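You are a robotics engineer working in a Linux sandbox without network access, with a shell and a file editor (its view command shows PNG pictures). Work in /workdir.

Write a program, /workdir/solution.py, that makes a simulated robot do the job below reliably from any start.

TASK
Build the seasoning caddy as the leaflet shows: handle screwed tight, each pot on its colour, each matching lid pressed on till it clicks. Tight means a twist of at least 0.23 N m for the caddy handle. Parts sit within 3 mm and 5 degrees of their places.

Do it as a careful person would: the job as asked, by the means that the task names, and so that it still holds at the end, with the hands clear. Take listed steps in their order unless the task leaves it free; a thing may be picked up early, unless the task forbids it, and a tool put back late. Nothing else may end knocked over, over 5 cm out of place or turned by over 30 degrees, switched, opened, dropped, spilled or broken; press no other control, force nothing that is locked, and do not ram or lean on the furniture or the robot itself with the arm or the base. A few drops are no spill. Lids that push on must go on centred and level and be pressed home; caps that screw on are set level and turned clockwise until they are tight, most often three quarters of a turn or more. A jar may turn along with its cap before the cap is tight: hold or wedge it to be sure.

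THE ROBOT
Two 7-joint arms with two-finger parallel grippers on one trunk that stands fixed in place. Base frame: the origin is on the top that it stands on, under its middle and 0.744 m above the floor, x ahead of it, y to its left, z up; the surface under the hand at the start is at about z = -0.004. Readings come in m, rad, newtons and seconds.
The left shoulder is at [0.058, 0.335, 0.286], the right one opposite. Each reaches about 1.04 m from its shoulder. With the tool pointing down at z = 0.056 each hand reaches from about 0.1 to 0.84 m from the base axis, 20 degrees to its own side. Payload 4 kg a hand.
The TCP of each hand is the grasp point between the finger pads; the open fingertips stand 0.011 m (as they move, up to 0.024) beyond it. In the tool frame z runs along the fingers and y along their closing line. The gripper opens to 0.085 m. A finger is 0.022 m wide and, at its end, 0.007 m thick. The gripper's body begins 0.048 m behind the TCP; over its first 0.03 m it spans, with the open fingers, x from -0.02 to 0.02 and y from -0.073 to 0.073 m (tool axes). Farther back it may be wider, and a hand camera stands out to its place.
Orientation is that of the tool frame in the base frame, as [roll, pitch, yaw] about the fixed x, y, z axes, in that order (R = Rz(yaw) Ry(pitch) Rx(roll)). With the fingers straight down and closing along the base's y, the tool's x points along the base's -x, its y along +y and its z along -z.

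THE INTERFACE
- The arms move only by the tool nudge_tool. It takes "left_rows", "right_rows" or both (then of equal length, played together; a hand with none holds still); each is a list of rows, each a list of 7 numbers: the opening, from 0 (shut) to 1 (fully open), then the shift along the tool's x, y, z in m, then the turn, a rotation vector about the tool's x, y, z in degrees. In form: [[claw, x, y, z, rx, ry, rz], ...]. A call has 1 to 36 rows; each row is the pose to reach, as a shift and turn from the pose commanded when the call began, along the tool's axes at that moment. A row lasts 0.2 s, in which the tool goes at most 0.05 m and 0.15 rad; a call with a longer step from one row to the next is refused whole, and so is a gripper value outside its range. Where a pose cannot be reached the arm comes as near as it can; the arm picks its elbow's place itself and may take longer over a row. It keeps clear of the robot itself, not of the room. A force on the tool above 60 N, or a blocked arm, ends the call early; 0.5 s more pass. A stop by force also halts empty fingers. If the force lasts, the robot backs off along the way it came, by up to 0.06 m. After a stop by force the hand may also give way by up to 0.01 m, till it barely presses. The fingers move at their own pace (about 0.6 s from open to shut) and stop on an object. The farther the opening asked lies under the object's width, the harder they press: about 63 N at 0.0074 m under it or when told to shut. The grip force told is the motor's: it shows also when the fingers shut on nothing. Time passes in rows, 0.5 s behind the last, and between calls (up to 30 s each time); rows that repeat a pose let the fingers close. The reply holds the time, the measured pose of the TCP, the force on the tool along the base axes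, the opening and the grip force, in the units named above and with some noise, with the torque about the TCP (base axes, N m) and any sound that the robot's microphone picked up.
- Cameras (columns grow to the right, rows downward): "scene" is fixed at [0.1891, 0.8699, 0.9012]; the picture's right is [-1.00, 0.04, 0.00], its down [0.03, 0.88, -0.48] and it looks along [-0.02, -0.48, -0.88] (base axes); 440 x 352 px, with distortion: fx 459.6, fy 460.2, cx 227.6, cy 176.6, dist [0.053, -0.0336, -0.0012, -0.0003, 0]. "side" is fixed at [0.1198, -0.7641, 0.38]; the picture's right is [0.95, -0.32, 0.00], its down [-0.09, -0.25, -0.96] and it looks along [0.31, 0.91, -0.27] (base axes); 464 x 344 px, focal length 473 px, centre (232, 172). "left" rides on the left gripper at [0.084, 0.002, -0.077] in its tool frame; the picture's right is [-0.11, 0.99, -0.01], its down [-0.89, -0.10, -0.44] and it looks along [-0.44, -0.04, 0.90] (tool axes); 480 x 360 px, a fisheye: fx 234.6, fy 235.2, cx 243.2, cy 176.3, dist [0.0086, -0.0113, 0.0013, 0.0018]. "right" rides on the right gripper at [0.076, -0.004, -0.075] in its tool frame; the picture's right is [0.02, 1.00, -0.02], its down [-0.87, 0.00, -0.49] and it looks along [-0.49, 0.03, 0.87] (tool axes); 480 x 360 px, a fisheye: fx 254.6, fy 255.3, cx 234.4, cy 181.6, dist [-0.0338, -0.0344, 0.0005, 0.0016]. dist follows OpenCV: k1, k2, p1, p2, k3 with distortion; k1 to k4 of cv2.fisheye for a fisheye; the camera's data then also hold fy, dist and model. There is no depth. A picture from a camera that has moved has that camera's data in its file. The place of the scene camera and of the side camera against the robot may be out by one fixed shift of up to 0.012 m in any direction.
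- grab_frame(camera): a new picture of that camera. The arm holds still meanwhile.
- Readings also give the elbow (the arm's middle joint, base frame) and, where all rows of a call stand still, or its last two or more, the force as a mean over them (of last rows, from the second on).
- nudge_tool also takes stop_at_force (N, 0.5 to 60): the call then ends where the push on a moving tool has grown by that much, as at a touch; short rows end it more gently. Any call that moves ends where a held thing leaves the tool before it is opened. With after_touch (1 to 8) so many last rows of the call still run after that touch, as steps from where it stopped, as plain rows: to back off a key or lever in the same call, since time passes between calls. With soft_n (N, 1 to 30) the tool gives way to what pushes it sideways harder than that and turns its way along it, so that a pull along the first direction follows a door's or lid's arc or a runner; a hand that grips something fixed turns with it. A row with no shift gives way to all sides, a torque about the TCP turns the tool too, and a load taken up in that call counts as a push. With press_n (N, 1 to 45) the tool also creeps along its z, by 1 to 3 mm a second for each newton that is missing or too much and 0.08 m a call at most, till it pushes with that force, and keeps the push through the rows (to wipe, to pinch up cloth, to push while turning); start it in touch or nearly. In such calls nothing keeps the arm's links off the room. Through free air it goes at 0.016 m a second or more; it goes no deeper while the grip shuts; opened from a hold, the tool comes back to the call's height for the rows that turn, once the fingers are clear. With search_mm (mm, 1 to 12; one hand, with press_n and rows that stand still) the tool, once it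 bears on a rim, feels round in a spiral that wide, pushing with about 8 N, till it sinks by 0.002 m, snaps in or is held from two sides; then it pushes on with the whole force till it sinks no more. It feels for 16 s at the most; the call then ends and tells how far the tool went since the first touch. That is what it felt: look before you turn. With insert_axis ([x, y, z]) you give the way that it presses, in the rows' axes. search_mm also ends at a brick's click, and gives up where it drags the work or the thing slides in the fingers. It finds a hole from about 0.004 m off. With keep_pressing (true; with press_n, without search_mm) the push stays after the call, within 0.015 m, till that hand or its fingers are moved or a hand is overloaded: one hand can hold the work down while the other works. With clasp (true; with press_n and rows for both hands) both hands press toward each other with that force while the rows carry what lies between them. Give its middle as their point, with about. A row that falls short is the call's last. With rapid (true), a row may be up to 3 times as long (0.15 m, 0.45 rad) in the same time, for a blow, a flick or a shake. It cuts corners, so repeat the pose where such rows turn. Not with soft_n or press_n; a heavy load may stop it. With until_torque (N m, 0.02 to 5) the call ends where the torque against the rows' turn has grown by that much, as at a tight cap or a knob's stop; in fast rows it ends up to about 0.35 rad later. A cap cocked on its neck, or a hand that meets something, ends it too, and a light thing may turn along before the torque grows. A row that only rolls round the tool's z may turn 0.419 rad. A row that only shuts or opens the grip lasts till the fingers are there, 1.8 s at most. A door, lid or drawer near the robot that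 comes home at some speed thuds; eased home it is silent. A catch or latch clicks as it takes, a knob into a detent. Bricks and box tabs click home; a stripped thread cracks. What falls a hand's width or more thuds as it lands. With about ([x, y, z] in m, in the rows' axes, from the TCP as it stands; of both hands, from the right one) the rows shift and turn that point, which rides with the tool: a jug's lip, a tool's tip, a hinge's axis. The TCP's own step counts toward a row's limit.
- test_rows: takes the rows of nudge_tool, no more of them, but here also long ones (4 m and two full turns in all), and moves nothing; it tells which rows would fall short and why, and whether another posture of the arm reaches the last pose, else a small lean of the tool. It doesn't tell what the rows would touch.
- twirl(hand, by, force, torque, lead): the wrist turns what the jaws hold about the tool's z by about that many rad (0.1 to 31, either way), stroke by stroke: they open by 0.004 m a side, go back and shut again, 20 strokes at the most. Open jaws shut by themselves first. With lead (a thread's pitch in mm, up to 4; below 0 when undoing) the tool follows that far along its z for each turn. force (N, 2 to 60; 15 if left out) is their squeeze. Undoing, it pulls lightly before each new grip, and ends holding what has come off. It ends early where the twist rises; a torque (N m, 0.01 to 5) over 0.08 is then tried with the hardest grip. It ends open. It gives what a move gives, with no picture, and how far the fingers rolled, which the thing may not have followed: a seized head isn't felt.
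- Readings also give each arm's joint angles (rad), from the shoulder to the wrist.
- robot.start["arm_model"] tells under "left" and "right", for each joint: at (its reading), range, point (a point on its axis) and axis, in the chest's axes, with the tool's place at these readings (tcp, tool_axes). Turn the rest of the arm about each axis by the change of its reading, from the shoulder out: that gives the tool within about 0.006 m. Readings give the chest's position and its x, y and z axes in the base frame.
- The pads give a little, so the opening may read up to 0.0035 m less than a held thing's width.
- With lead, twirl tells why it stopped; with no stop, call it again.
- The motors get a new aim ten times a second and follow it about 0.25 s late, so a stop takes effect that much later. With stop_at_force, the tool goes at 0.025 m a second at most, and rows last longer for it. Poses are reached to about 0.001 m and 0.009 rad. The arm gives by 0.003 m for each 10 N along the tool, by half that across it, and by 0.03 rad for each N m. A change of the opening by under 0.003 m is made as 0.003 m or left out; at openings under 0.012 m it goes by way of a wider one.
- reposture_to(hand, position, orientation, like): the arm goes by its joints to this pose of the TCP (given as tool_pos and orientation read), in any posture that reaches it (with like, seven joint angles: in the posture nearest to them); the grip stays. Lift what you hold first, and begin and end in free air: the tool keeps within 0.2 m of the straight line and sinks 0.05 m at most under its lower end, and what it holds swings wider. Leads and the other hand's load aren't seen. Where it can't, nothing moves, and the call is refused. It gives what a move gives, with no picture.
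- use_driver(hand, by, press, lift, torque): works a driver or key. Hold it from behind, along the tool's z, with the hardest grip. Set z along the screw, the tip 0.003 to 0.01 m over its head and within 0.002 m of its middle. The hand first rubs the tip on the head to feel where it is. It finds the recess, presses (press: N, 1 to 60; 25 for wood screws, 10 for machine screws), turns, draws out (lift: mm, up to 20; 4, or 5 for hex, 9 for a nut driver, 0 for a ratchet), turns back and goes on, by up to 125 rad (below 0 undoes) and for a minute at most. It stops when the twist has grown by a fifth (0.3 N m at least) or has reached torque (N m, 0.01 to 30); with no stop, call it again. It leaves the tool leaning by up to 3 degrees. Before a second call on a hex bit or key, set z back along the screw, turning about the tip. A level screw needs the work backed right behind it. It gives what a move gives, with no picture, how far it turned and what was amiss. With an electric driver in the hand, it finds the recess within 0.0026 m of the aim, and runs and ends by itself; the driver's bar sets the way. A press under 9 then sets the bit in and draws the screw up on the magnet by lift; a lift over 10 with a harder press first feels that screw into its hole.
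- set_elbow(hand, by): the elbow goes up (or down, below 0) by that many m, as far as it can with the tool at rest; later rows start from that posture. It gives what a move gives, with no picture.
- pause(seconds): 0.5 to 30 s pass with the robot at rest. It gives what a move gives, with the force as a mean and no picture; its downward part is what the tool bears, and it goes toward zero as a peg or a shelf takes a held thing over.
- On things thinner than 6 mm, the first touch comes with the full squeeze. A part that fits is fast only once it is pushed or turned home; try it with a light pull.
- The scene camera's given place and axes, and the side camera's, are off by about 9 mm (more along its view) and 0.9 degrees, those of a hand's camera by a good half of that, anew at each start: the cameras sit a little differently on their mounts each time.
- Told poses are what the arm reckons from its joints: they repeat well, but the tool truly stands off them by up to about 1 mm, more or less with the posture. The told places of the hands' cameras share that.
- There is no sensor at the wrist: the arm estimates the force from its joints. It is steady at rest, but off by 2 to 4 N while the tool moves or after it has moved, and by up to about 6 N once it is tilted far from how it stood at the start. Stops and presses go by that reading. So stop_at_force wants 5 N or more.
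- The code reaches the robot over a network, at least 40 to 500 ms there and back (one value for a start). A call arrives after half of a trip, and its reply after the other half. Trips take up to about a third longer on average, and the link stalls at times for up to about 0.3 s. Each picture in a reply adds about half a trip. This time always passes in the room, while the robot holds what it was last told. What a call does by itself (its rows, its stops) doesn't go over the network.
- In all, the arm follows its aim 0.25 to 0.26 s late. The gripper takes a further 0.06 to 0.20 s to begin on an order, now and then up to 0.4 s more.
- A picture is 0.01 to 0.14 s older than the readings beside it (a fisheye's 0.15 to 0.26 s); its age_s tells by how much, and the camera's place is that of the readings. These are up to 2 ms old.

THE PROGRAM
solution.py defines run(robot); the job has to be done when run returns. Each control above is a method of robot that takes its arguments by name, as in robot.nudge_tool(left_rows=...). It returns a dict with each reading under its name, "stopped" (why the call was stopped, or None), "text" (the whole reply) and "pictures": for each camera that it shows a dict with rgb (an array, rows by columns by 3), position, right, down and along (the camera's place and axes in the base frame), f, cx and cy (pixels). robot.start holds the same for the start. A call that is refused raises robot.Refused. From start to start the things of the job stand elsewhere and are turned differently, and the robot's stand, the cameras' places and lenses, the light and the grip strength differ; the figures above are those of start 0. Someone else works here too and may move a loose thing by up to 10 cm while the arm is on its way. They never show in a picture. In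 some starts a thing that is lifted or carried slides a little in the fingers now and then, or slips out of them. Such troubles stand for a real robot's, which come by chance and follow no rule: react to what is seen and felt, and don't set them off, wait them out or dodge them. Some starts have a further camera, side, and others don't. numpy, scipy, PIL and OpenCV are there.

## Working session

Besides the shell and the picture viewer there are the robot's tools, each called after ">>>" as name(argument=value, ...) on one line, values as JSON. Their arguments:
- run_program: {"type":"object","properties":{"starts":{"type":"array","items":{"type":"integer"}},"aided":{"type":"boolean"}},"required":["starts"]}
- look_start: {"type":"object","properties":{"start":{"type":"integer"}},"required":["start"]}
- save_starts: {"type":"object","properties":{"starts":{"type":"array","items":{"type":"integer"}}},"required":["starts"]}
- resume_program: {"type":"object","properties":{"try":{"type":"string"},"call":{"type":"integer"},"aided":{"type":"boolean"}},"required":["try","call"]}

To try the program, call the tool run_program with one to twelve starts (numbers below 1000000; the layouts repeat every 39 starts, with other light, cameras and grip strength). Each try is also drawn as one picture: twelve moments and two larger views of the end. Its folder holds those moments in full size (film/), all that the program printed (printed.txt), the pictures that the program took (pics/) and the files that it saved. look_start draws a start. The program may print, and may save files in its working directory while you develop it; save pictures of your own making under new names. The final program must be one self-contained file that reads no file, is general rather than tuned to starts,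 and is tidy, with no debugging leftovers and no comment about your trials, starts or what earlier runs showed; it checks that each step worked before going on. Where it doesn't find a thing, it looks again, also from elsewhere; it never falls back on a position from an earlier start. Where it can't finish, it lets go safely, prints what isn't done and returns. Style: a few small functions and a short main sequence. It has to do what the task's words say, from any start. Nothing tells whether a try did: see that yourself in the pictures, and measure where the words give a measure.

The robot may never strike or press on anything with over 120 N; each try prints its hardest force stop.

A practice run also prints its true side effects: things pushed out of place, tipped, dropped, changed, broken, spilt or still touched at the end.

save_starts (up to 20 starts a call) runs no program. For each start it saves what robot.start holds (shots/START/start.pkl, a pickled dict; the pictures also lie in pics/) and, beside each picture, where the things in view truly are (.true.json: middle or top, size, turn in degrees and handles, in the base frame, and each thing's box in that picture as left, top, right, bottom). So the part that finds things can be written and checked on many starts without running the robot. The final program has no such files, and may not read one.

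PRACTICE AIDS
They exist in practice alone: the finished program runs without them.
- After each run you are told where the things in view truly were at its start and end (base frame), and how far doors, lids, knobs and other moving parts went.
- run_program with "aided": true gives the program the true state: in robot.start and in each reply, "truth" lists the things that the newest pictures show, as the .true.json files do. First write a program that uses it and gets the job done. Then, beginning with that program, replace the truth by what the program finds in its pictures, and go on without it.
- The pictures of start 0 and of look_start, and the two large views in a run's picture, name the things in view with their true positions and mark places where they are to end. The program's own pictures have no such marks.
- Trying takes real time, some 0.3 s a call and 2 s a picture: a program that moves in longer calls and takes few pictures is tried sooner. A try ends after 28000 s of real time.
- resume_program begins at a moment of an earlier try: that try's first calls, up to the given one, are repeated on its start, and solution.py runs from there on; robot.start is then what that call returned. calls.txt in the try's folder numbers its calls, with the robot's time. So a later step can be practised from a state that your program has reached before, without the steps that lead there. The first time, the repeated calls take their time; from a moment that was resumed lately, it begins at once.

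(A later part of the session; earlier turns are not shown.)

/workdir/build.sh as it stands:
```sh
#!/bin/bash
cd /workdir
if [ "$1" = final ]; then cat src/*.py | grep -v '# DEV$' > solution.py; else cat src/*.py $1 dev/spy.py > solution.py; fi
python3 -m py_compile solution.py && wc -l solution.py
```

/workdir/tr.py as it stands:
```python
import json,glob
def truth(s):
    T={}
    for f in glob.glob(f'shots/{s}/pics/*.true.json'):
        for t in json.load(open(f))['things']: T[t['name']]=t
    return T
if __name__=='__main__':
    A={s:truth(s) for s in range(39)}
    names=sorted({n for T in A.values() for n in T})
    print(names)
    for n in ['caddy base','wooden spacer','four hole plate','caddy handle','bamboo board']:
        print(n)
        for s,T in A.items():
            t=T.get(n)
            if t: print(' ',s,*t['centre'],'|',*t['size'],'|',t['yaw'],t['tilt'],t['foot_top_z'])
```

```bash
cd /workdir && cat src/*.py | sed -n 748,1130p
```

```text
def openness(pot, height, view, others):
    """Above zero where this end looks like the pot's mouth: grey inside or, if it is white, darker than the rim."""
    eye, points = origin(view.pose), compass(np.arange(0, 360, 15))[:, None] * np.arange(6, 25)[:, None]
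    points = placed(pot.frame(), points + height * Z)
    tones = cv2.remap(view.tones(), np.float32(view.pixels(points)), None, cv2.INTER_LINEAR)
    inside = np.median(tones[:, :9], (0, 1))
    bright_rim = np.percentile(tones[:, -5:, 0].max(1), 30) - inside[0] - 0.08
    grey = 0.17 - min(norm(inside[1:] - view.arm.palette["white"]), 0.34)
    facing = unit(eye - points.mean((0, 1))) @ unit(points.mean((0, 1)) - pot.middle())
    shown = in_sight(pot, points[:, 6], view, others).mean()
    return max(facing - 0.15, 0) * shown ** 4 * (bright_rim if pot.colour == "white" else grey)


def find_top(part, views, others):
    """Settles which end is the top, for the parts whose outline does not tell."""
    wrong = part.shape is SPACER and part.tilt() > 135
    if part.shape is POT:
        wrong = sum(openness(part, POT.height, view, others) - openness(part, 0, view, others) for view in views) < 0
    if wrong:
        part.pose = about(part.middle(), turn(part.pose[:3, 0], 180)) @ part.pose


def refine(part, views, others):
    fit([part], views, others, (4, 3))
    find_top(part, views, others)
    fit_loose(part, views, others)


def snap(group, views, others, moves, penalties=0):
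    """Gives a rigid group of parts that one of the moves which puts it best on the pictures' edges."""
    move = moves[np.argmax(support(group, views, others, moves) - penalties)]
    for part in group:
        part.pose = move @ part.pose


def read_discs(base, views):
    """Gives each camera its palette from the discs in the base, and returns the wells by colour, if all are there."""
    ring = circle(12, WELL_FLOOR * Z)[0]
    spots = placed(base.frame(), np.array([well + ring for well in WELLS] + [ring + 4 * Z]))
    readings = {view: view.tones().reshape(-1, 3)[view.index(view.inside(view.pixels(spots))), 1:] for view in views}
    tints = np.median(list(readings.values()), (0, 2))
    contrasts = lambda green, red, yellow, white: [white[0] - green[0], red[0] - white[0], white[1] - yellow[1]]
    order = list(max(itertools.permutations(range(4)), key=lambda order: np.sum(tints[list(order)] * TINTS[:4])))
    if min(contrasts(*tints[order])) < 0.2:
        return None
    for arm in {view.arm for view in views}:
        own = np.median([readings[view] for view in views if view.arm is arm], (0, 2))
        arm.palette = dict(zip(COLOURS + ("wood",), map(tuple, own[order + [4]])))
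    return dict(zip(COLOURS, WELLS[order]))


# ---------------------------------------------------------------- choosing how to hold a part

Plan = collections.namedtuple("Plan", "cost arm stance grip grasp goal final")
SPINS, PITCHES, BITES = np.arange(0, 360, 15), np.arange(-180, 180, 5), (0.008, 0.004, 0.0015)
SLACK, IMPOSSIBLE = 0.012, 100


def grasps(part):
    """Tool poses in the part's frame, all round its axis and leaning in various ways, and what they cost."""
    if part.grip.endwise:
        spin, side, aside, bite = grid(SPINS, (-90, 90), (-0.005, 0, 0.005), BITES)
        leans, costs = turn(X, side) @ shift(np.outer(aside, X)), 4 + 200 * abs(aside)
    else:
        spin, pitch, bite = grid(SPINS, PITCHES, BITES)
        end_on = np.exp(-((pitch - 47) / 28) ** 2)  # the camera then cannot see where a long part's foot is
        leans, costs = turn(Y, pitch), abs(pitch) / 20 + 6 * end_on * (part.shape is HANDLE)
    poses = shift(part.size * part.grip.height * Z) @ turn(Z, spin) @ leans @ DOWN
    poses = poses @ shift(np.outer(bite - fingertip(part.width()), Z))
    free = clearance(poses, gripper_boxes(part.width() + 0.004), part.size * part.shape.skin[::3]) > 0.0005
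    return poses, np.where(free, costs + 2 * (BITES[0] / bite - 1), IMPOSSIBLE)


def obstacles(bench, but):
    """Points on the arms' columns, the mast and all parts but one."""
    posts = [circle(55, arm.shoulder * (X + Y) / MM + height * Z) for arm in bench.arms for height in range(0, 400, 15)]
    posts += [circle(62, height * Z) for height in range(0, 121, 15)]
    points = np.vstack([part.skin() for part in bench.parts if part is not but] + [joined(posts)[0][::5] * MM])
    return points[np.unique(np.int32(points // 0.005), axis=0, return_index=True)[1]]


def clearance(poses, boxes, points):
    """The least gap between the boxes of the hand and the points, for a stack of tool poses."""
    gaps, spans = [], np.float32([(box.mean(0), np.ptp(box, axis=0) / 2) for box in boxes])[..., None, None]
    for some in np.array_split(poses, len(poses) // 50 + 1):
        local = np.moveaxis(np.float32(placed(inv(some), points)), -1, 0).copy()
        gaps += list(np.min([(abs(local - middle) - half).max(0).min(1, initial=1) for middle, half in spans], 0))
    return np.array(gaps)


def behind(points):
    """How far these points, taken from the caddy, reach into the corner behind the board where the leaflet leans."""
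    x, y, z = np.moveaxis(points, -1, 0)
    return np.minimum(x - 0.15 - 0.35 * z, -y - 0.16).max(-1).clip(0)


def strain(bench, part, pose, tools):
    """For each arm, how awkward it is to hold the part at this pose from each of the tool poses, and to open the
    fingers there."""
    sweep = np.array([gripper_boxes(part.width()), gripper_boxes(part.width() + SLACK)])
    boxes, base = np.stack([sweep.min((0, 2)), sweep.max((0, 2))], 1), origin(bench.base.pose)
    corners = box_points(boxes).reshape(-1, 3)
    hand, ground = placed(tools, corners) - base, lowest(part, pose) - base[2]
    able = (hand[..., 2] > np.where(corners[:, 2] > -0.012, ground + 0.001, np.minimum(ground + 0.015, 0.008))).all(1)
    able = np.array([able & arm.reaches(tools) for arm in bench.arms])
    points, gap = obstacles(bench, part), np.zeros(len(tools))
    away = norm((points - origin(pose))[:, :2])
    gap[able.any(0)] = clearance(tools[able.any(0)], boxes, points[(away > 0.005) & (away < 0.2 + points[:, 2])])
    tilt = angle(axis_of(tools), -Z)
    cost = (tilt / 35) ** 2 + (tilt / 60) ** 6 + 150 * behind(hand) + 6 * (1 - gap / 0.012).clip(0) ** 2
    cost = cost + [((norm(arm.wrist(arm.overhead(tools))) - 0.52) / 0.2) ** 4 for arm in bench.arms]
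    for arm, failed in bench.failures:
        alike = np.exp(-(norm(rotvec_of(inv(failed) @ tools)) / 0.4) ** 2 - (norm(origin(tools - failed)) / 0.05) ** 2)
        cost[bench.arms.index(arm)] += 4 * alike
    return np.where(able, cost + IMPOSSIBLE * (gap < -0.002), 10 * IMPOSSIBLE)


def stances(part):
    """The poses that the part may be taken to have. Round parts get a level y axis."""
    if part.shape.slab:
        return [part.pose]
    ups = [axis_of(part.pose), -axis_of(part.pose)][:1 + (part.shape is SPACER and part.tilt() > 45)]
    foot = shift(-part.size * part.shape.height / 2 * Z)
    return [shift(part.middle()) @ turn(Z, heading(up)) @ turn(Y, angle(up, Z)) @ foot for up in ups]


def resting_poses(bench, part, turns):
    """The part, turned in these ways, on the freest spots of the board beside the base."""
    spots = origin(bench.base.pose) + np.array(grid([-0.02, 0.03, 0.08], np.r_[-28:-11, 12:29] / 100, [0])).T
    room = spatial.cKDTree(obstacles(bench, part)[:, :2]).query(spots[:, :2])[0].reshape(6, -1)
    spots = spots.reshape(6, -1, 3)[range(6), room.argmax(1)][room.max(1) >= min(0.05, room.max())]
    turns = turns @ shift(-part.size * part.shape.height / 2 * Z)
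    return (shift(spots[:, None] - lowest(part, turns) * Z) @ turns).reshape(-1, 4, 4)


def hold_costs(bench, part, poses):
    """The part's grasps by spin and kind, and for each of its poses what they cost, by arm, spin and kind."""
    (holds, extra), spins = grasps(part), 4 if part.shape.slab else len(SPINS)
    costs, free = np.full((len(poses), len(bench.arms), len(holds)), 10.0 * IMPOSSIBLE), extra < IMPOSSIBLE
    costs[..., free] = [strain(bench, part, pose, pose @ holds[free]) + extra[free] / 2 for pose in poses]
    return holds.reshape(spins, -1, 4, 4), costs.reshape(len(poses), len(bench.arms), spins, -1)


def plans(bench, part, grip, goals, final=False):
    """For each of the goals, the best way to bring the part there by this grip. The way on to its seat counts too."""
    part.grip, starts = part.shape.grips[0], stances(part)
    least = hold_costs(bench, part, [bench.seat(part), *goals])[1].min(2)
    onward = (not final) * (2 + part.shape.grips.index(grip) + (least[0] + least[1:]).min((1, 2)).clip(0, 30))
    part.grip = grip
    holds, costs = hold_costs(bench, part, [*goals, *starts])
    for stance, start in zip(starts, costs[len(goals):]):
        for goal, end, rest in zip(goals, costs, onward):
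            total = start[:, :, None] + end[:, None] + rest
            hand, taken, given, kind = np.unravel_index(total.argmin(), total.shape)
            grasp, release = holds[taken, kind], holds[given, kind]
            yield Plan(total.min(), bench.arms[hand], stance, grip, grasp, goal @ release, final)


def best_plan(bench, part):
    """How to bring the part to its seat or, where that is better done with a second grasp, to a spot on the board."""
    main, upright = part.shape.grips[0], turn(Z, [0])
    anyhow = np.vstack([upright] + [turn(Z, np.arange(0, 360, 60)) @ turn(Y, tilt) for tilt in part.shape.lying])
    found = list(plans(bench, part, main, [bench.seat(part)], final=True))
    detours = [(9, main, upright), (13, main, anyhow)] + [(22, grip, anyhow) for grip in part.shape.grips[1:]]
    for good, grip, turns in detours:
        if min(plan.cost for plan in found) > good:
            found += plans(bench, part, grip, resting_poses(bench, part, turns))
    plan = min(found, key=lambda plan: plan.cost)
    part.pose, part.grip = plan.stance, plan.grip
    return plan


# ---------------------------------------------------------------- what is where

def viewpoint(arm, target, lean, yaw, distance, earlier):
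    """The pose in reach that points at the target, near the wished lean and yaw and off the earlier views."""
    tilt, bearing, extra = grid(np.arange(0, 51, 5), np.arange(0, 360, 20), np.arange(-180, 180, 20))
    back = (turn(Z, bearing) @ turn(Y, tilt))[:, :3, 2]
    poses = shift(target) @ swing(Z, back) @ turn(Z, yaw + extra) @ DOWN @ shift([0.36 * distance - 0.05, 0, -distance])
    poses = shift((0.2 - origin(poses)[:, 2:]).clip(0) * Z) @ poses
    wrist = arm.wrist(poses) + arm.shoulder
    fine = arm.reaches(poses) & (wrist[:, 0] < 0.56) & (wrist[:, 0] > 0.14)
    fine &= norm((origin(poses) - arm.shoulder)[:, :2]) > 0.18
    if not fine.any():
        raise Blocked(f"the {arm.name} hand cannot look there")
    cost = angle(back, lean + Z) + 0.2 * abs(extra) + 1000 * (~fine + behind(placed(poses, HAND_CORNERS) - arm.site))
    for view in earlier:
        cost += 3 * (30 - angle(origin(poses @ arm.mount) - target, origin(view.pose) - target)).clip(0)
    return poses[cost.argmin()]


class Bench:
    """The arms, the parts and what is known about them. The caddy is the base with all that is on it so far."""

    def __init__(self, robot):
        self.arms = [Arm(robot, "left"), Arm(robot, "right")]
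        self.parts = [Part("base", BASE), Part("spacer", SPACER), Part("plate", PLATE), Part("handle", HANDLE)]
        self.parts += [Part(f"{colour} {name}", shape, colour) for name, shape in (("pot", POT), ("lid", LID))
                       for colour in COLOURS]
        self.base, self.plate, self.caddy = self.parts[0], self.parts[2], self.parts[:1]
        self.wells, self.failures = None, []

    def seat(self, part):
        return self.base.pose @ shift(part.size * (self.wells.get(part.colour, 0) + part.shape.seat * Z))

    def work_at(self, site):
        for arm in self.arms:
            arm.site = site

    def loose(self):
        return [part for part in self.parts if part not in self.caddy]

    @contextlib.contextmanager
    def trying(self, arm, tool):
        """Notes a tool pose that fails, so that the next plan differs."""
        self.failures.append((arm, tool))
        yield
        self.failures.pop()

    def go(self, arm, pose):
        """Sends an arm to the pose, after swinging the other one out of its way."""
        other = self.arms[arm is self.arms[0]]
        nearest_y = max(other.side * origin(pose @ shift(-back * Z))[1] for back in (0, arm.hand))
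        out, stands = nearest_y + 0.28 - abs(other.shoulder[1]), origin(other.pose) - other.shoulder
        if other.side * stands[1] < min(out, 0.2) or norm(stands[:2]) > 0.22 or stands[2] < 0.03:
            bearing = other.side * np.degrees(np.arcsin(np.clip((out + 0.1) / 0.21, -0.3, 1)))
            tucked = shift([0.21, 0, 0.04]) @ turn(Z, -90 * other.side) @ DOWN
            other.travel(shift(other.shoulder) @ turn(Z, bearing) @ tucked)
        arm.travel(pose)

    def look(self, arm, target, lean, yaw, distance, earlier=()):
        self.go(arm, viewpoint(arm, target, lean, yaw, distance, earlier))
        arm.opening = FULL_OPENING
        return arm.look()

    def inspect(self, arm, target, yaw, earlier=()):
        """The earlier views and two close ones from new sides, with the hand turned by about this yaw."""
        views, target = list(earlier), target * (X + Y) + (origin(self.base.pose) + 0.02) * Z
        for side in (-0.4, 0.4):
            views.append(self.look(arm, target, side * compass(yaw + 90), yaw, 0.19, views))
        return views

    def survey(self, spread=1):
        """Pictures from both hands: of the base from all round, and of the table on either side of it."""
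        views, spin, centre = [], RANDOM.uniform(-20, 20), origin(self.base.pose)
        shots = [((0, 0), (0, 0), 0, 0.2), ((0, 0), (-0.45, 0), 120, 0.24),
                 ((0, 0), (0.2, -0.2), 240, 0.24), ((0, 0), (0.3, 0.4), 300, 0.24)]
        for spot, yaws in (((-0.11, 0.14), (270, 180)), ((0.11, 0.14), (90, 0)),
                           ((0.11, 0.32), (180, 90)), ((-0.11, 0.32), (270, 0))):
            shots += [(spot, (0, 0), yaw, 0.26) for yaw in yaws]
        for arm, (spot, lean, yaw, distance) in itertools.product(self.arms, shots):
            spot, lean = np.array([spot, lean]) @ [X, arm.side * Y]
            with contextlib.suppress(Blocked):
                views.append(self.look(arm, centre + spread * spot, lean, arm.side * yaw + spin, distance))
        if not views:
            raise Blocked("the hands cannot look around")
        return views

    def spot_base(self, view, centre):
        """Finds the base roughly in one picture: the best square slab that has the four discs."""
        found = []
        for size in (0.95 * MM, MM, 1.05 * MM):
            slabs = []
            for _ in range(2):
                slab = Part("slab", BASE, size=size)
                score = locate(slab, [view.without(slabs, ())], centre, (0.16, 0.28), slabs)
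                slabs.append(slab)
                if read_discs(slab, [view]):
                    found.append((score, size, slab.pose))
                    break
        if found:
            _, self.base.size, self.base.pose = max(found)
            fit([self.base], [view], doubt=(0.005, LEVEL), calibrate=True)
            stand_up(self.base)
        return bool(found)

    def calibrate(self, views):
        """Measures the base, and with it the size of all parts and how the cameras sit. Tells whether all agrees."""
        close, most = nearest(views, self.base.middle(), 10), nearest(views, self.base.middle(), 20)
        fit([self.base], most, (), (12, 12, 8, 6, 4, 3, 2, 2), (0.02, LEVEL), calibrate=True)
        for part in self.parts:
            part.size = self.base.size
        self.wells = read_discs(self.base, close)
        return self.wells and np.sort([support([self.base], [view], ())[0] for view in close])[1] > 0.25

    def seek(self, part, views, centre, reach, others):
        """Looks for the part around the centre and, once it has been carried, on the caddy. Returns its evidence."""
        foot = origin(self.base.pose)
        found = [(locate(part, views, centre * (X + Y) + foot * Z, reach, others), part.pose)]
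        if part.carried and (abs(centre - foot)[:2] - reach < 0.08).all():
            found += [(locate(part, views, foot + part.size * level * Z, (0.08, 0.08), others), part.pose)
                      for level in range(19, 84, 16)]
            part.pose = self.seat(part)
            found += [(evidence(part, views, others), part.pose)]
        score, part.pose = max(found, key=lambda pair: pair[0])
        return score

    def find_loose(self, views, spread=1, lost=None):
        """Finds the parts one by one, the plainest first, each among the edges that are still unexplained."""
        known, unexplained = list(self.caddy), [view.without(self.caddy, self.caddy) for view in views]
        order = [PLATE, LID, POT, HANDLE, SPACER]
        for part in sorted(self.loose(), key=lambda part: (part is lost, order.index(part.shape))):
            score = self.seek(part, unexplained, origin(self.base.pose), (0.28 * spread, 0.52 * spread), known)
            part.views = nearest(views, part.middle(), 6)
            refine(part, part.views, known)
            note(part, "survey", score)  # DEV
            known.append(part)
            unexplained = [view.without([part], known) for view in unexplained]

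    def find_all(self):
        between = np.mean([origin(arm.pose)[1] for arm in self.arms])
        for x, y in ((0.32, -0.05), (0.3, -0.15), (0.34, 0.1), (0.26, 0), (0.32, -0.3), (0.32, 0.25)):
            centre = np.array([x, between + y, 0.012])
            self.work_at(centre)
            if self.spot_base(self.look(self.arms[int(centre[1] < 0)], centre, 0 * Z, 0, 0.33), centre):
                self.work_at(origin(self.base.pose))
                views = self.survey()
                if self.calibrate(views):
                    note(self.base, "calibrated", str(self.base.size)[:8])  # DEV
                    return self.find_loose(views)
                for arm in self.arms:
                    arm.mount_error = np.eye(4)
        raise Trouble("the base is nowhere to be seen")

    def look_around(self, part, spread):
        """Finds the caddy and all loose parts anew. The last views of this part show where it is not."""
        views = self.survey(spread)
        self.track_caddy(nearest(views, self.base.middle(), 4))
        self.find_loose(views + part.views[-2:], spread, part)

    def refind(self, part, views):
        """Tells whether the last two views show the part where it was taken to be. If not, seeks it in all views."""
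        others = [other for other in self.parts if other is not part]
        unexplained = [view.without(others, others) for view in views]
        part.views = part.views[-6:] + views[-2:]
        refine(part, part.views, others)
        pose, score = part.pose, evidence(part, unexplained[-2:], others)
        note(part, "refind", score)  # DEV
        if score > 0.55 or self.seek(part, unexplained, part.middle(), (0.125, 0.125), others) < score + 0.12:
            part.pose = pose
            return score > (0.18 if norm(origin(pose - self.seat(part))) < 0.01 else 0.3)
        part.views = list(views)
        refine(part, views, others)
        note(part, "SOUGHT", evidence(part, unexplained, others))  # DEV
        return False

    def plate_twist(self, views):
        """Measures by how many degrees the plate is turned against the base."""
        for slab in (self.plate, self.base):
            snap([slab], views, self.parts, about(origin(slab.pose), turn(Z, np.arange(-45, 45))))
            fit([slab], views, self.parts, doubt=((0.001, 0.001, 0.0002), LEVEL))
            note(slab, "twist")  # DEV
        return wrap(heading(self.plate.pose[:3, 0]) - heading(self.base.pose[:3, 0]), 90)

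    def track_caddy(self, views):
        """Measures where the caddy stands. Its plate may have been turned, or all of it moved some way."""
        found = []

        def fits():
            fit(self.caddy, views, self.parts, doubt=((0.003, 0.003, 0.0002), LEVEL))
            found.append((support(self.caddy, views, self.parts)[0], [part.pose for part in self.caddy]))
            note(self.base, "caddy" + " SOUGHT" * (len(found) > 1), found[-1][0])  # DEV
            return found[-1][0]

        if fits() < 0.7 and self.plate in self.caddy and len(views) > 1:
            self.plate_twist(views)
            fits()
        if max(score for score, _ in found) < 0.5:
            x, y, yaw = grid(*[np.arange(-36, 37) * 0.003] * 2, np.radians(np.arange(-30, 31, 3)))
            moves = about(origin(self.base.pose), rigid(np.c_[x, y, 0 * x], np.outer(yaw, Z)))
            snap(self.caddy, views, self.parts, moves, np.minimum(0.1, 10 * np.hypot(x, y) + 0.3 * abs(yaw)))
            fits()
        score, poses = max(found, key=lambda pair: pair[0])
        for part, pose in zip(self.caddy, poses):
            part.pose = pose
        if score < 0.3:
            raise Missing("the caddy is not where it was")

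    def inspect_caddy(self, arm, tool):
        views = self.inspect(arm, origin(self.base.pose), yaw_of(tool))
        self.track_caddy(views)
        return views
```

```bash
cd /workdir && cat src/70_steps.py; cat dev/spy.py
```

```text
# ---------------------------------------------------------------- putting a part on

def study(bench, part):
    """Looks at the part from close by, until the hand that is to take it sees it where it was seen before."""
    plan, views = best_plan(bench, part), []
    for attempt in range(4):
        arm = plan.arm
        views = bench.inspect(arm, part.middle(), yaw_of(part.pose @ plan.grasp), views[-4:])
        there, plan = bench.refind(part, views), best_plan(bench, part)
        dbg("PLAN", part.name, plan.arm.name, round(plan.cost, 1), angle(axis_of(part.pose @ plan.grasp), -Z).round(), angle(axis_of(plan.goal), -Z).round(), plan.grip.height, plan.final)  # DEV
        if there and (plan.arm is arm or attempt > 1) and plan.cost < IMPOSSIBLE:
            return plan
    raise Missing("no hand can get at it" if there else "it is not where it was")


def pick(bench, part, plan):
    """Takes the part, after a last look from just above it."""
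    arm, closing = plan.arm, (part.pose @ plan.grasp)[:3, 1]
    back = shift(0.06 * unit(Z - closing[2] * closing))
    arm.opening = min(part.width() + SLACK, FULL_OPENING)
    bench.go(arm, back @ part.pose @ plan.grasp)
    views, part.views = part.views + [arm.look()], []
    fit_loose(part, views, bench.parts)
    note(part, "approach", support([part], views[-1:], bench.parts))  # DEV
    if support([part], views[-1:], bench.parts)[0] < 0.35:
        raise Trouble("it has been moved")
    grasp = part.pose @ plan.grasp
    arm.move(back @ grasp)
    if arm.touch(grasp, 0.004) and norm(origin(arm.pose - grasp)) > 0.002:
        arm.grip(part.width() + SLACK / 3)
        arm.touch(grasp)
    if norm(origin(arm.pose - grasp)) > 0.007:
        raise Trouble("something is in the fingers' way")
    part.pose = arm.pose @ shift(origin(inv(arm.pose) @ grasp) * (X + Z)) @ inv(plan.grasp)
    arm.squeeze(part)
    part.carried, part.clicked = True, False
    arm.move(shift(0.04 * Z) @ arm.aim, 0.008)


def measure_in_hand(part, view):
    """Finds how the part sits between the pads. It counts as slid or swung only where that fits clearly better."""
    tool, before = view.arm.pose, part.pose
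    doubt = (0.001, 0.0003, 0.001), (0.008, 0.015, 0.05 if part.shape.slab else 0.008)
    x, z, swung = grid(*[np.arange(-14, 15) * MM] * 2, np.radians(np.arange(-30, 31, 3)))
    pivot, slides = placed(part.frame(), part.grip.height * Z)[0], rotated(tool, np.c_[x, 0 * x, z])
    found = []
    for axis in (None, tool[:3, 1], tool[:3, 2] / 2):
        part.pose = before
        if axis is not None:
            moves = about(pivot, rigid(slides, np.outer(swung, axis)))
            snap([part], [view], (), moves, 1.8 * np.hypot(x, z) ** 0.5 + 0.3 * abs(swung) ** 0.5)
        fit([part], [view], (), (3, 2, 2), doubt, tool)
        margin = 0 if axis is None else 0.08 + 12 * norm(origin(part.pose - before))
        found.append((support([part], [view], ())[0] - margin, part.pose))
    _, part.pose = max(found, key=lambda pair: pair[0])
    note(part, "in hand", support([part], [view], ()), "foot moved", (rotated(inv(tool), origin(part.pose - before)) * 1e3).round(1), np.degrees(rotated(inv(tool), rotvec_of(part.pose @ inv(before)))).round(1))  # DEV
    if support([part], [view], ())[0] < 0.2:
        raise Trouble("it sits badly in the fingers")


def tool_for(arm, target):
    """The nearest tool pose that brings the held part to the target."""
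    pose = arm.load.pose
    motion = swing(axis_of(pose), axis_of(target))
    if arm.load.shape.slab:
        motion = turn(Z, wrap(heading(target[:3, 0]) - heading((motion @ pose)[:3, 0]), 90)) @ motion
    return shift(origin(target)) @ motion @ shift(-origin(pose)) @ arm.pose


def bring(bench, part, plan):
    """Holds the part just over its goal, looking on the way down. Returns the part's goal."""
    arm, goal = plan.arm, plan.goal @ inv(plan.grasp)
    hover = shift((part.size * part.shape.entry * plan.final + 0.015) * Z)
    bench.go(arm, arm.overhead(plan.goal))
    for _ in range(4):
        view, before = arm.look(), arm.aim
        measure_in_hand(part, view)
        if plan.final:
            bench.track_caddy([view])
            goal = bench.seat(part)
        tool = tool_for(arm, hover @ goal)
        if norm(origin(tool - before)[:2]) > 0.01:
            bench.go(arm, arm.overhead(tool))
        arm.move(tool, 0.025)
        if norm(origin(tool - before)) < 0.004:
            break
    return goal


def lower(arm, part, goal):
    """Lowers the part to its seat, feeling for the opening where it bears on a rim."""
    home = {HANDLE: 0.009, LID: 0.007}.get(part.shape, 0.003)
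    for search in (4, 6, 8, 0):
        arm.touch(shift((origin(goal - part.pose)[2] - 0.006) * Z) @ arm.aim)
        height = origin(part.pose - goal)[2]
        dbg("LOWER", (origin(part.pose - goal) * 1e3).round(1))  # DEV
        on_rim = height > part.size * part.shape.entry - 0.005
        if height < home or part.shape is LID and part.clicked:
            return
        if search:
            arm.press(12, **{"search_mm": search} if on_rim or search == 6 else {})
    if on_rim or height > 0.02:
        raise Trouble("it does not go on")


def press_lid(arm, lid):
    """Presses ever harder until the lid has clicked."""
    for newtons, options in ((20, {}), (42, {}), (42, {"search_mm": 3}), (45, {})):
        arm.press(newtons, **options)
        if lid.clicked:
            break


def set_down(arm, level):
    """Lowers the held part until it rests, near this level."""
    arm.touch(shift((level - 0.02 - lowest(arm.load, arm.load.pose)) * Z) @ arm.aim, 0.003)


def let_go(arm):
    if arm.width > arm.opening + 0.001:
        arm.grip(arm.width + SLACK)
    with contextlib.suppress(Blocked):
        arm.move(shift(0.03 * Z) @ arm.aim, 0.01)
    arm.rise()


def put_aside(bench, arm, part):
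    """Sets a held part down on a free spot of the board, upright if it can."""
    rests = resting_poses(bench, part, np.array([np.eye(4), shift(-origin(part.pose)) @ part.pose]))
    tools = [about(origin(rest), turn(Z, SPINS)) @ rest @ inv(part.pose) @ arm.pose for rest in rests]
    costs = [strain(bench, part, rest, some)[bench.arms.index(arm)] + min(angle(axis_of(rest), Z), 8)
             for rest, some in zip(rests, tools)]
    for tool in np.vstack(tools)[np.argsort(costs, None)[:20:4]]:
        with contextlib.suppress(Blocked):
            bench.go(arm, shift(0.05 * Z) @ tool)
            return set_down(arm, origin(bench.base.pose)[2])


def transfer(bench, part, plan):
    """Picks the part up and puts it on the caddy, or on the board for a better grasp."""
    arm = plan.arm
    try:
        with bench.trying(arm, part.pose @ plan.grasp):
            pick(bench, part, plan)
        with bench.trying(arm, plan.goal):
            goal = bring(bench, part, plan)
            if not plan.final:
                return set_down(arm, origin(bench.base.pose)[2])
            lower(arm, part, goal)
            if part.shape is LID:
                press_lid(arm, part)
    except Trouble:
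        if arm.load:
            put_aside(bench, arm, part)
        raise
    finally:
        let_go(arm)


def check_seat(bench, part, views, proud):
    """Makes sure that the part sits in its place on the caddy, at most so much too high."""
    seat = bench.seat(part)
    if norm(origin(part.pose - seat)[:2]) > 0.01:
        raise Trouble("it is beside its place")
    part.pose = seat
    heights = np.arange(0, part.size * part.shape.entry + 0.004, MM)
    snap([part], views, bench.parts, shift(np.outer(heights, Z)), np.minimum(0.15, 20 * heights))
    fit([part], views, bench.parts, doubt=(0.002, (0.03, 0.03, 0.1)))
    find_top(part, views, bench.parts)
    offset, shown = origin(part.pose - seat), support([part], views, bench.parts)[0]
    note(part, "SEAT", support([part], views, bench.parts), (offset * 1e3).round(1))  # DEV
    if shown < 0.2 or norm(offset[:2]) > 0.004 or offset[2] > proud or part.tilt() > 4.5:
        raise Trouble("it is not in its place")


def install(bench, part):
    """Puts the part on the caddy, if need be by way of the board."""
    for _ in range(3):
        plan = study(bench, part)
        if plan.final and part.shape in (PLATE, HANDLE):
            bench.inspect_caddy(plan.arm, plan.goal)
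        transfer(bench, part, plan)
        if plan.final:
            proud = {HANDLE: 0.01, LID: 0.004}.get(part.shape, 0.003)
            check_seat(bench, part, bench.inspect_caddy(plan.arm, plan.goal), proud)
            if part.shape is LID and not part.clicked:
                raise Trouble("it did not click")
            return bench.caddy.append(part)
    raise Trouble("there is no good grasp on it")


# ---------------------------------------------------------------- screwing the handle down

STROKE, LAST_BIT, SNUG, TIGHT = 160, 16, 0.36, 0.7


def push_plate(bench):
    """Turns the plate square with the base by pushing on one edge with the sides of both open fingers."""
    edge = shift([-bench.plate.size * PLATE.slab[0], 0, 0.002]) @ turn(Y, -8) @ DOWN @ shift([0.01, 0, -0.003])
    tools, off = bench.seat(bench.plate) @ turn(Z, [0, 90, 180, 270]) @ edge, shift(0.025 * X)
    room = clearance(tools @ off, gripper_boxes(FULL_OPENING), obstacles(bench, bench.plate)).clip(None, 0.015)
    merit = np.array([room + (arm.reaches(tools) & arm.reaches(tools @ off))
                      - 0.01 * abs(norm(arm.wrist(tools)) - 0.45) for arm in bench.arms])
    arm, tool = bench.arms[merit.argmax() // 4], tools[merit.argmax() % 4]
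    arm.opening = FULL_OPENING
    bench.go(arm, shift(0.05 * Z) @ tool @ off)
    if not arm.touch(tool @ off, 0.004):
        arm.move(tool, 0.002)
        arm.move(tool @ off, 0.008)
    arm.rise()


def square_plate(bench, arm, tool):
    """Makes sure that the plate lies square with the base, looking with this arm."""
    for degrees in (1.5, 1.5, 2.5, 4):
        if abs(bench.plate_twist(bench.inspect_caddy(arm, tool))) < degrees:
            return
        dbg("SQUARING")  # DEV
        push_plate(bench)
    raise Trouble("the plate under it stays askew")


def plan_strokes(bench, handle):
    """The arm, and the tool pose in the base's frame from which it can best turn the handle by a stroke."""
    holds, extra = grasps(handle)
    pose = shift(0.002 * Z) @ bench.seat(handle)
    costs = (strain(bench, handle, pose, pose @ holds) + 5 * extra).reshape(len(bench.arms), len(SPINS), -1)
    costs = sum(np.roll(costs, step, 1) for step in range(len(SPINS) // 2 + 1)).reshape(len(bench.arms), -1)
    hand, start = np.unravel_index(costs.argmin(), costs.shape)
    if costs.min() > 3 * IMPOSSIBLE:
        raise Trouble("no hand can turn it")
    return bench.arms[hand], inv(bench.base.pose) @ pose @ holds[start]


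def make_strokes(bench, handle, arm, start):
    """Turns the handle by a few strokes, pressing so that the base cannot turn along. Once it is snug, it gets a last
    slow bit. Tells whether the twist held through that."""
    turns = about(origin(bench.base.pose), turn(Z, -np.arange(181)))
    arm.opening = handle.width() + 2 * SLACK
    bench.go(arm, shift(0.04 * Z) @ start)
    if arm.touch(start, 0.004):
        raise Trouble("something is in the fingers' way")
    for _ in range(5):
        arm.squeeze(handle, 0.012)
        tight = arm.screw(turns[5:STROKE + 1:5], SNUG) >= SNUG and arm.screw(turns[1:LAST_BIT + 1], TIGHT) > SNUG
        turned = int(np.degrees(norm(rotvec_of(inv(start) @ arm.pose))))
        arm.grip(handle.width() + SLACK)
        stroke_note(arm, handle, start, turned, tight)  # DEV
        if tight:
            return True
        arm.follow(turns[:turned + 1:5][::-1] @ start)
    return False


def tighten(bench, handle):
    """Screws the handle down. Between the strokes it looks that the plate's holes are still over the wells."""
    for _ in range(6):
        arm, grasp = plan_strokes(bench, handle)
        handle.pose = shift((origin(handle.pose) - origin(bench.base.pose)) * Z) @ bench.base.pose
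        square_plate(bench, arm, bench.base.pose @ grasp)
        try:
            with bench.trying(arm, bench.base.pose @ grasp):
                if make_strokes(bench, handle, arm, bench.base.pose @ grasp):
                    break
        finally:
            let_go(arm)
    else:
        print("The handle's twist could not be felt: it may not be tight.")
    views = bench.inspect_caddy(arm, bench.base.pose @ grasp)
    handle.pose = bench.seat(handle)
    check_seat(bench, handle, views, 0.002)


# ---------------------------------------------------------------- the job

def persist(step, bench, part):
    """Tries the step until it works, looking around again when something is missing or it keeps failing."""
    lost, spreads = False, itertools.cycle((1, 1.4))
    for attempt in range(9):
        try:
            if lost:
                bench.look_around(part, next(spreads))
            return step(bench, part)
        except Trouble as trouble:
            print(f"The {part.name}: {trouble}.")
            lost = isinstance(trouble, Missing) or attempt % 3 == 2
    raise Trouble(f"the {part.name} keeps failing")


def run(robot):
    bench = Bench(robot)
    steps = [(step, part) for part in bench.loose() for step in (install, tighten)[:1 + (part.shape is HANDLE)]]
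    try:
        bench.find_all()
        while steps:
            persist(steps[0][0], bench, steps[0][1])
            steps.pop(0)
        print("The caddy is built.")
    except Trouble as trouble:
        left = ", ".join(f"{step.__name__} the {part.name}" for step, part in steps)
        print(f"Stopped, as {trouble}. Not done: {left}.")


# ================================================================ development only
import pickle as _pickle, time as _time
LOG, TRUTH, _print = [], {}, print
_DBG, _PKL = open("dbg.txt", "w", 1), open("log.pkl", "wb")


def dbg(*a):
    _DBG.write(" ".join(str(x) for x in a) + "\n")


def print(*a):
    dbg(*a); _print(*a)


np.set_printoptions(precision=4, suppress=True, linewidth=200)


def true_name(part):
    return {"base": "caddy base", "spacer": "wooden spacer", "plate": "four hole plate", "handle": "caddy handle"}.get(
        part.name, part.name.replace(" pot", " seasoning pot").replace(" lid", " pot lid"))


def note(part, what, *a):
    t = TRUTH.get(true_name(part))
    err = f"ERR{((part.middle() - t['centre']) * 1e3).round(1)} tt{t['tilt']}" + (f" dyaw{wrap(heading(part.pose[:3, 0]) - t['yaw'], 90):.1f}" if part.shape.slab else "") if t else ""
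    dbg(f"* {what} {part.name} pic{len(LOG) - 1} {part.middle().round(4)} tilt{part.tilt():.1f}", err, *[f"{np.ravel(x)[0]:.2g}" if np.size(x) == 1 and not isinstance(x, str) else x for x in a])
    if LOG and BENCH:
        _pickle.dump((what, part.name, snapshot(BENCH[0])), _PKL)


def snapshot(b):
    return dict(poses={p.name: p.pose for p in b.parts}, size=b.base.size, wells=b.wells, caddy=[p.name for p in b.caddy],
                mount={a.name: a.mount_error for a in b.arms}, palette={a.name: a.palette for a in b.arms})


BENCH, _init = [], Bench.__init__


def _bench_init(self, robot):
    _init(self, robot); BENCH[:] = [self]


Bench.__init__ = _bench_init


class Spy:
    def __init__(s, robot):
        s.r, s.start, s.Refused, s.n, s.last = robot, robot.start, robot.Refused, 0, robot.start
        s.note(robot.start)

    def note(s, r):
        for t in r.get("truth") or []:
            TRUTH[t["name"]] = t

    def __getattr__(s, name):
        def call(**k):
            s.n += 1
            try:
                r = getattr(s.r, name)(**k)
            except s.Refused as e:
                dbg(f"   #{s.n} {name} REFUSED {e}")
                raise
            s.note(r)
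            h = k.get("hand") or k.get("camera") or ("left" if "left_rows" in k else "right")
            if name == "grab_frame":
                q = r if h + "_tool_pos" in r else s.last
                LOG.append(0)
                _pickle.dump(dict(tag=str(s.n), hand=h, pic=r["pictures"][h], truth=r.get("truth"), p=q.get(h + "_tool_pos"),
                                o=q.get(h + "_orientation"), w=q.get(h + "_gripper_width")), _PKL)
                dbg(f"   #{s.n} pic {len(LOG) - 1} {h}")
            elif h + "_tool_pos" in r:
                s.last = r
                extra = [l[:150] for l in r["text"].split("\n") if not l.startswith(("left_", "right_", "chest", "time_s", "left joints", "right joints"))]
                opts = {a: b for a, b in k.items() if not a.endswith("rows") and a not in ("hand", "position", "orientation", "like")}
                dbg(f"   #{s.n} {name[:5]} {h[0]} {len(k.get(h + '_rows', []))} t{r['time_s']:.0f} p{r[h + '_tool_pos']} q{np.round(r[h + '_joint angles'], 2).tolist()}"
                      f" F{r[h + '_contact_force']} T{r[h + '_ft_torque']} w{r[h + '_gripper_width']} g{r[h + '_grasp_force']}", opts or "", extra or "")
            return r
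        return call


_run = run


def run(robot):
    t0, c0 = _time.time(), _time.process_time()
    try:
        _run(Spy(robot))
    finally:
        import resource
        print("real", round(_time.time() - t0), "cpu", round(_time.process_time() - c0), "MB", resource.getrusage(0).ru_maxrss // 1000)
        _PKL.close()


def yaws():
    return [(TRUTH[n]["centre"][:2] if n == "caddy base" else TRUTH[n]["centre"][2], TRUTH[n]["yaw"]) for n in ("caddy base", "four hole plate", "caddy handle") if n in TRUTH]


def stroke_note(arm, handle, start, turned, tight):
    if TRUTH and turned < 150:
        arm.look()
    dbg("STROKE", turned, tight, (origin(arm.pose - start) * 1e3).round(1), yaws() if turned < 150 else "")
    if TRUTH and tight and int(handle.size * 1e8) % 2:
        probe(arm, handle)


def probe(arm, handle):
    centre, out = origin(BENCH[0].base.pose), []
    def step(**k):
        r = arm.call("nudge_tool", **{arm.name + "_rows": [[arm.opening / FULL_OPENING, 0, 0, 0, 0, 0, a] for a in (1, 2, 3, 3, 3)]}, **k)
        out.append(r[arm.name + "_ft_torque"][2])
    if angle(axis_of(arm.pose), -Z) > 3:
        return
    arm.squeeze(handle, 0.012)
    y0 = TRUTH["caddy base"]["yaw"]
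    for i in range(3):
        step(press_n=30, keep_pressing=True)
        arm.robot.grab_frame(camera=arm.name)
        out.append((round(wrap(TRUTH["caddy base"]["yaw"] - y0)), round(wrap(TRUTH["caddy handle"]["yaw"] - TRUTH["caddy base"]["yaw"]))))
        if abs(out[-1][0]) > 7:
            break
    arm.aim = arm.pose
    arm.grip(handle.width() + SLACK)
    out.append("free")
    for i in range(3):
        step()
    dbg("PROBE", *out)
    arm.aim = arm.pose
```

```bash
cd /workdir && cp -r src dev/src_021 && ./build.sh && (time timeout 500 python3 t6.py "range(39)" 0) 2>&1 | tail -50
```

```text
1562 solution.py
0 * l l r16/8:12>l43/45:6 l l l20/30:6 l20/20:5 l l l l 16
1  l l l27/60:10 l r l l l l l l 9
2 * r r l15/60:9 r r r r r r r r 7
3  l l r17/2:12>l48/40:6 l l l l l l l l 14
4  l l l23/60:7 l l l l l l l l 6
5  l r l1/3:12>l48/40:6 l r r l l l l r 15
6  r r r36/50:8 l l l l l r l l 7
7  r r r30/60:8 r r20/20:7 l r11/5:5 r r l r 6
8 * l37/50:9 r r31/55:9 l l l l l l l l 8
9  l l l20/70:13 l l l l l l l l15/15:5 7
10  l l r1/7:12>l48/40:6 l l l15/15:5 l l l l l30/30:10 16
11  r r l6/2:15>l48/40:6 r r l r r r r r 18
12  l l r49/35:5 l l l l l l l l 8
13  l r r11/3:17>r48/40:6 l l l l l l l r 18
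14 * l l l21/70:13 l l l10/10:6 l l l l l 8
15  l r l43/55:8 r r l l r r l l 7
16 * l r l2/12:13>l48/40:6 l l30/30:7 l l l r l r 19
17  r r r39/45:7 r r l l r r r r 8
18  l l r7/2:12>l48/40:6 l l l l l l l l 15
19  l l r7/2:12>l48/40:6 l l l10/10:7 l l l l l 15
20  r r l23/60:7 l l l l r r l r 9
21 * l r r21/17:15>r33/55:7 r r51/40:9>r0/0:1 l l r r r r 20
22  l l r18/65:9 l l25/25:5 l l l l l l 8
23  r r r39/45:14 r r45/45:9>r0/0:1 l l r r l r40/40:10>r0/0:1 23
24 * r26/65:13 r l33/50:6 l l l l l l r l 10
25 * r r r27/60:14 r r r r r r r r 18
26 * l l r33/65:10 l l l19/8:16>l48/40:9>l0/0:1 l l l l l 27
27  l l l36/50:8 l l l5/5:5 l l l l l 8
28  r r r31/55:9 r r l l r r r l 9
29 * r37/55:10 r r16/2:13>r48/40:6 l l l l l l r l 20
30  l r r23/65:11 r r l r5/5:7 r r r r 8
31 * l44/45:16 r r19/8:12>r43/45:6 l l l l l l l l 22
32  r30/30:6 r r35/50:8 r r l r r r r r 7
33 * r r r25/65:11 r l r r39/40:12 r r r r 11
34  l r l1/7:16>l43/45:8 l r l l r l r l 16
35  r r r27/22:14>r48/40:6 r r25/25:5 l l r r l r 17
36  l l r39/45:6 l l l l l l l l 7
37 * r r r23/65:9 r r r r22/25:5 r r l r 9
38  r r r20/60:10 r r l r r r r r 9

real	8m9.897s
user	8m1.810s
sys	0m7.182s
```

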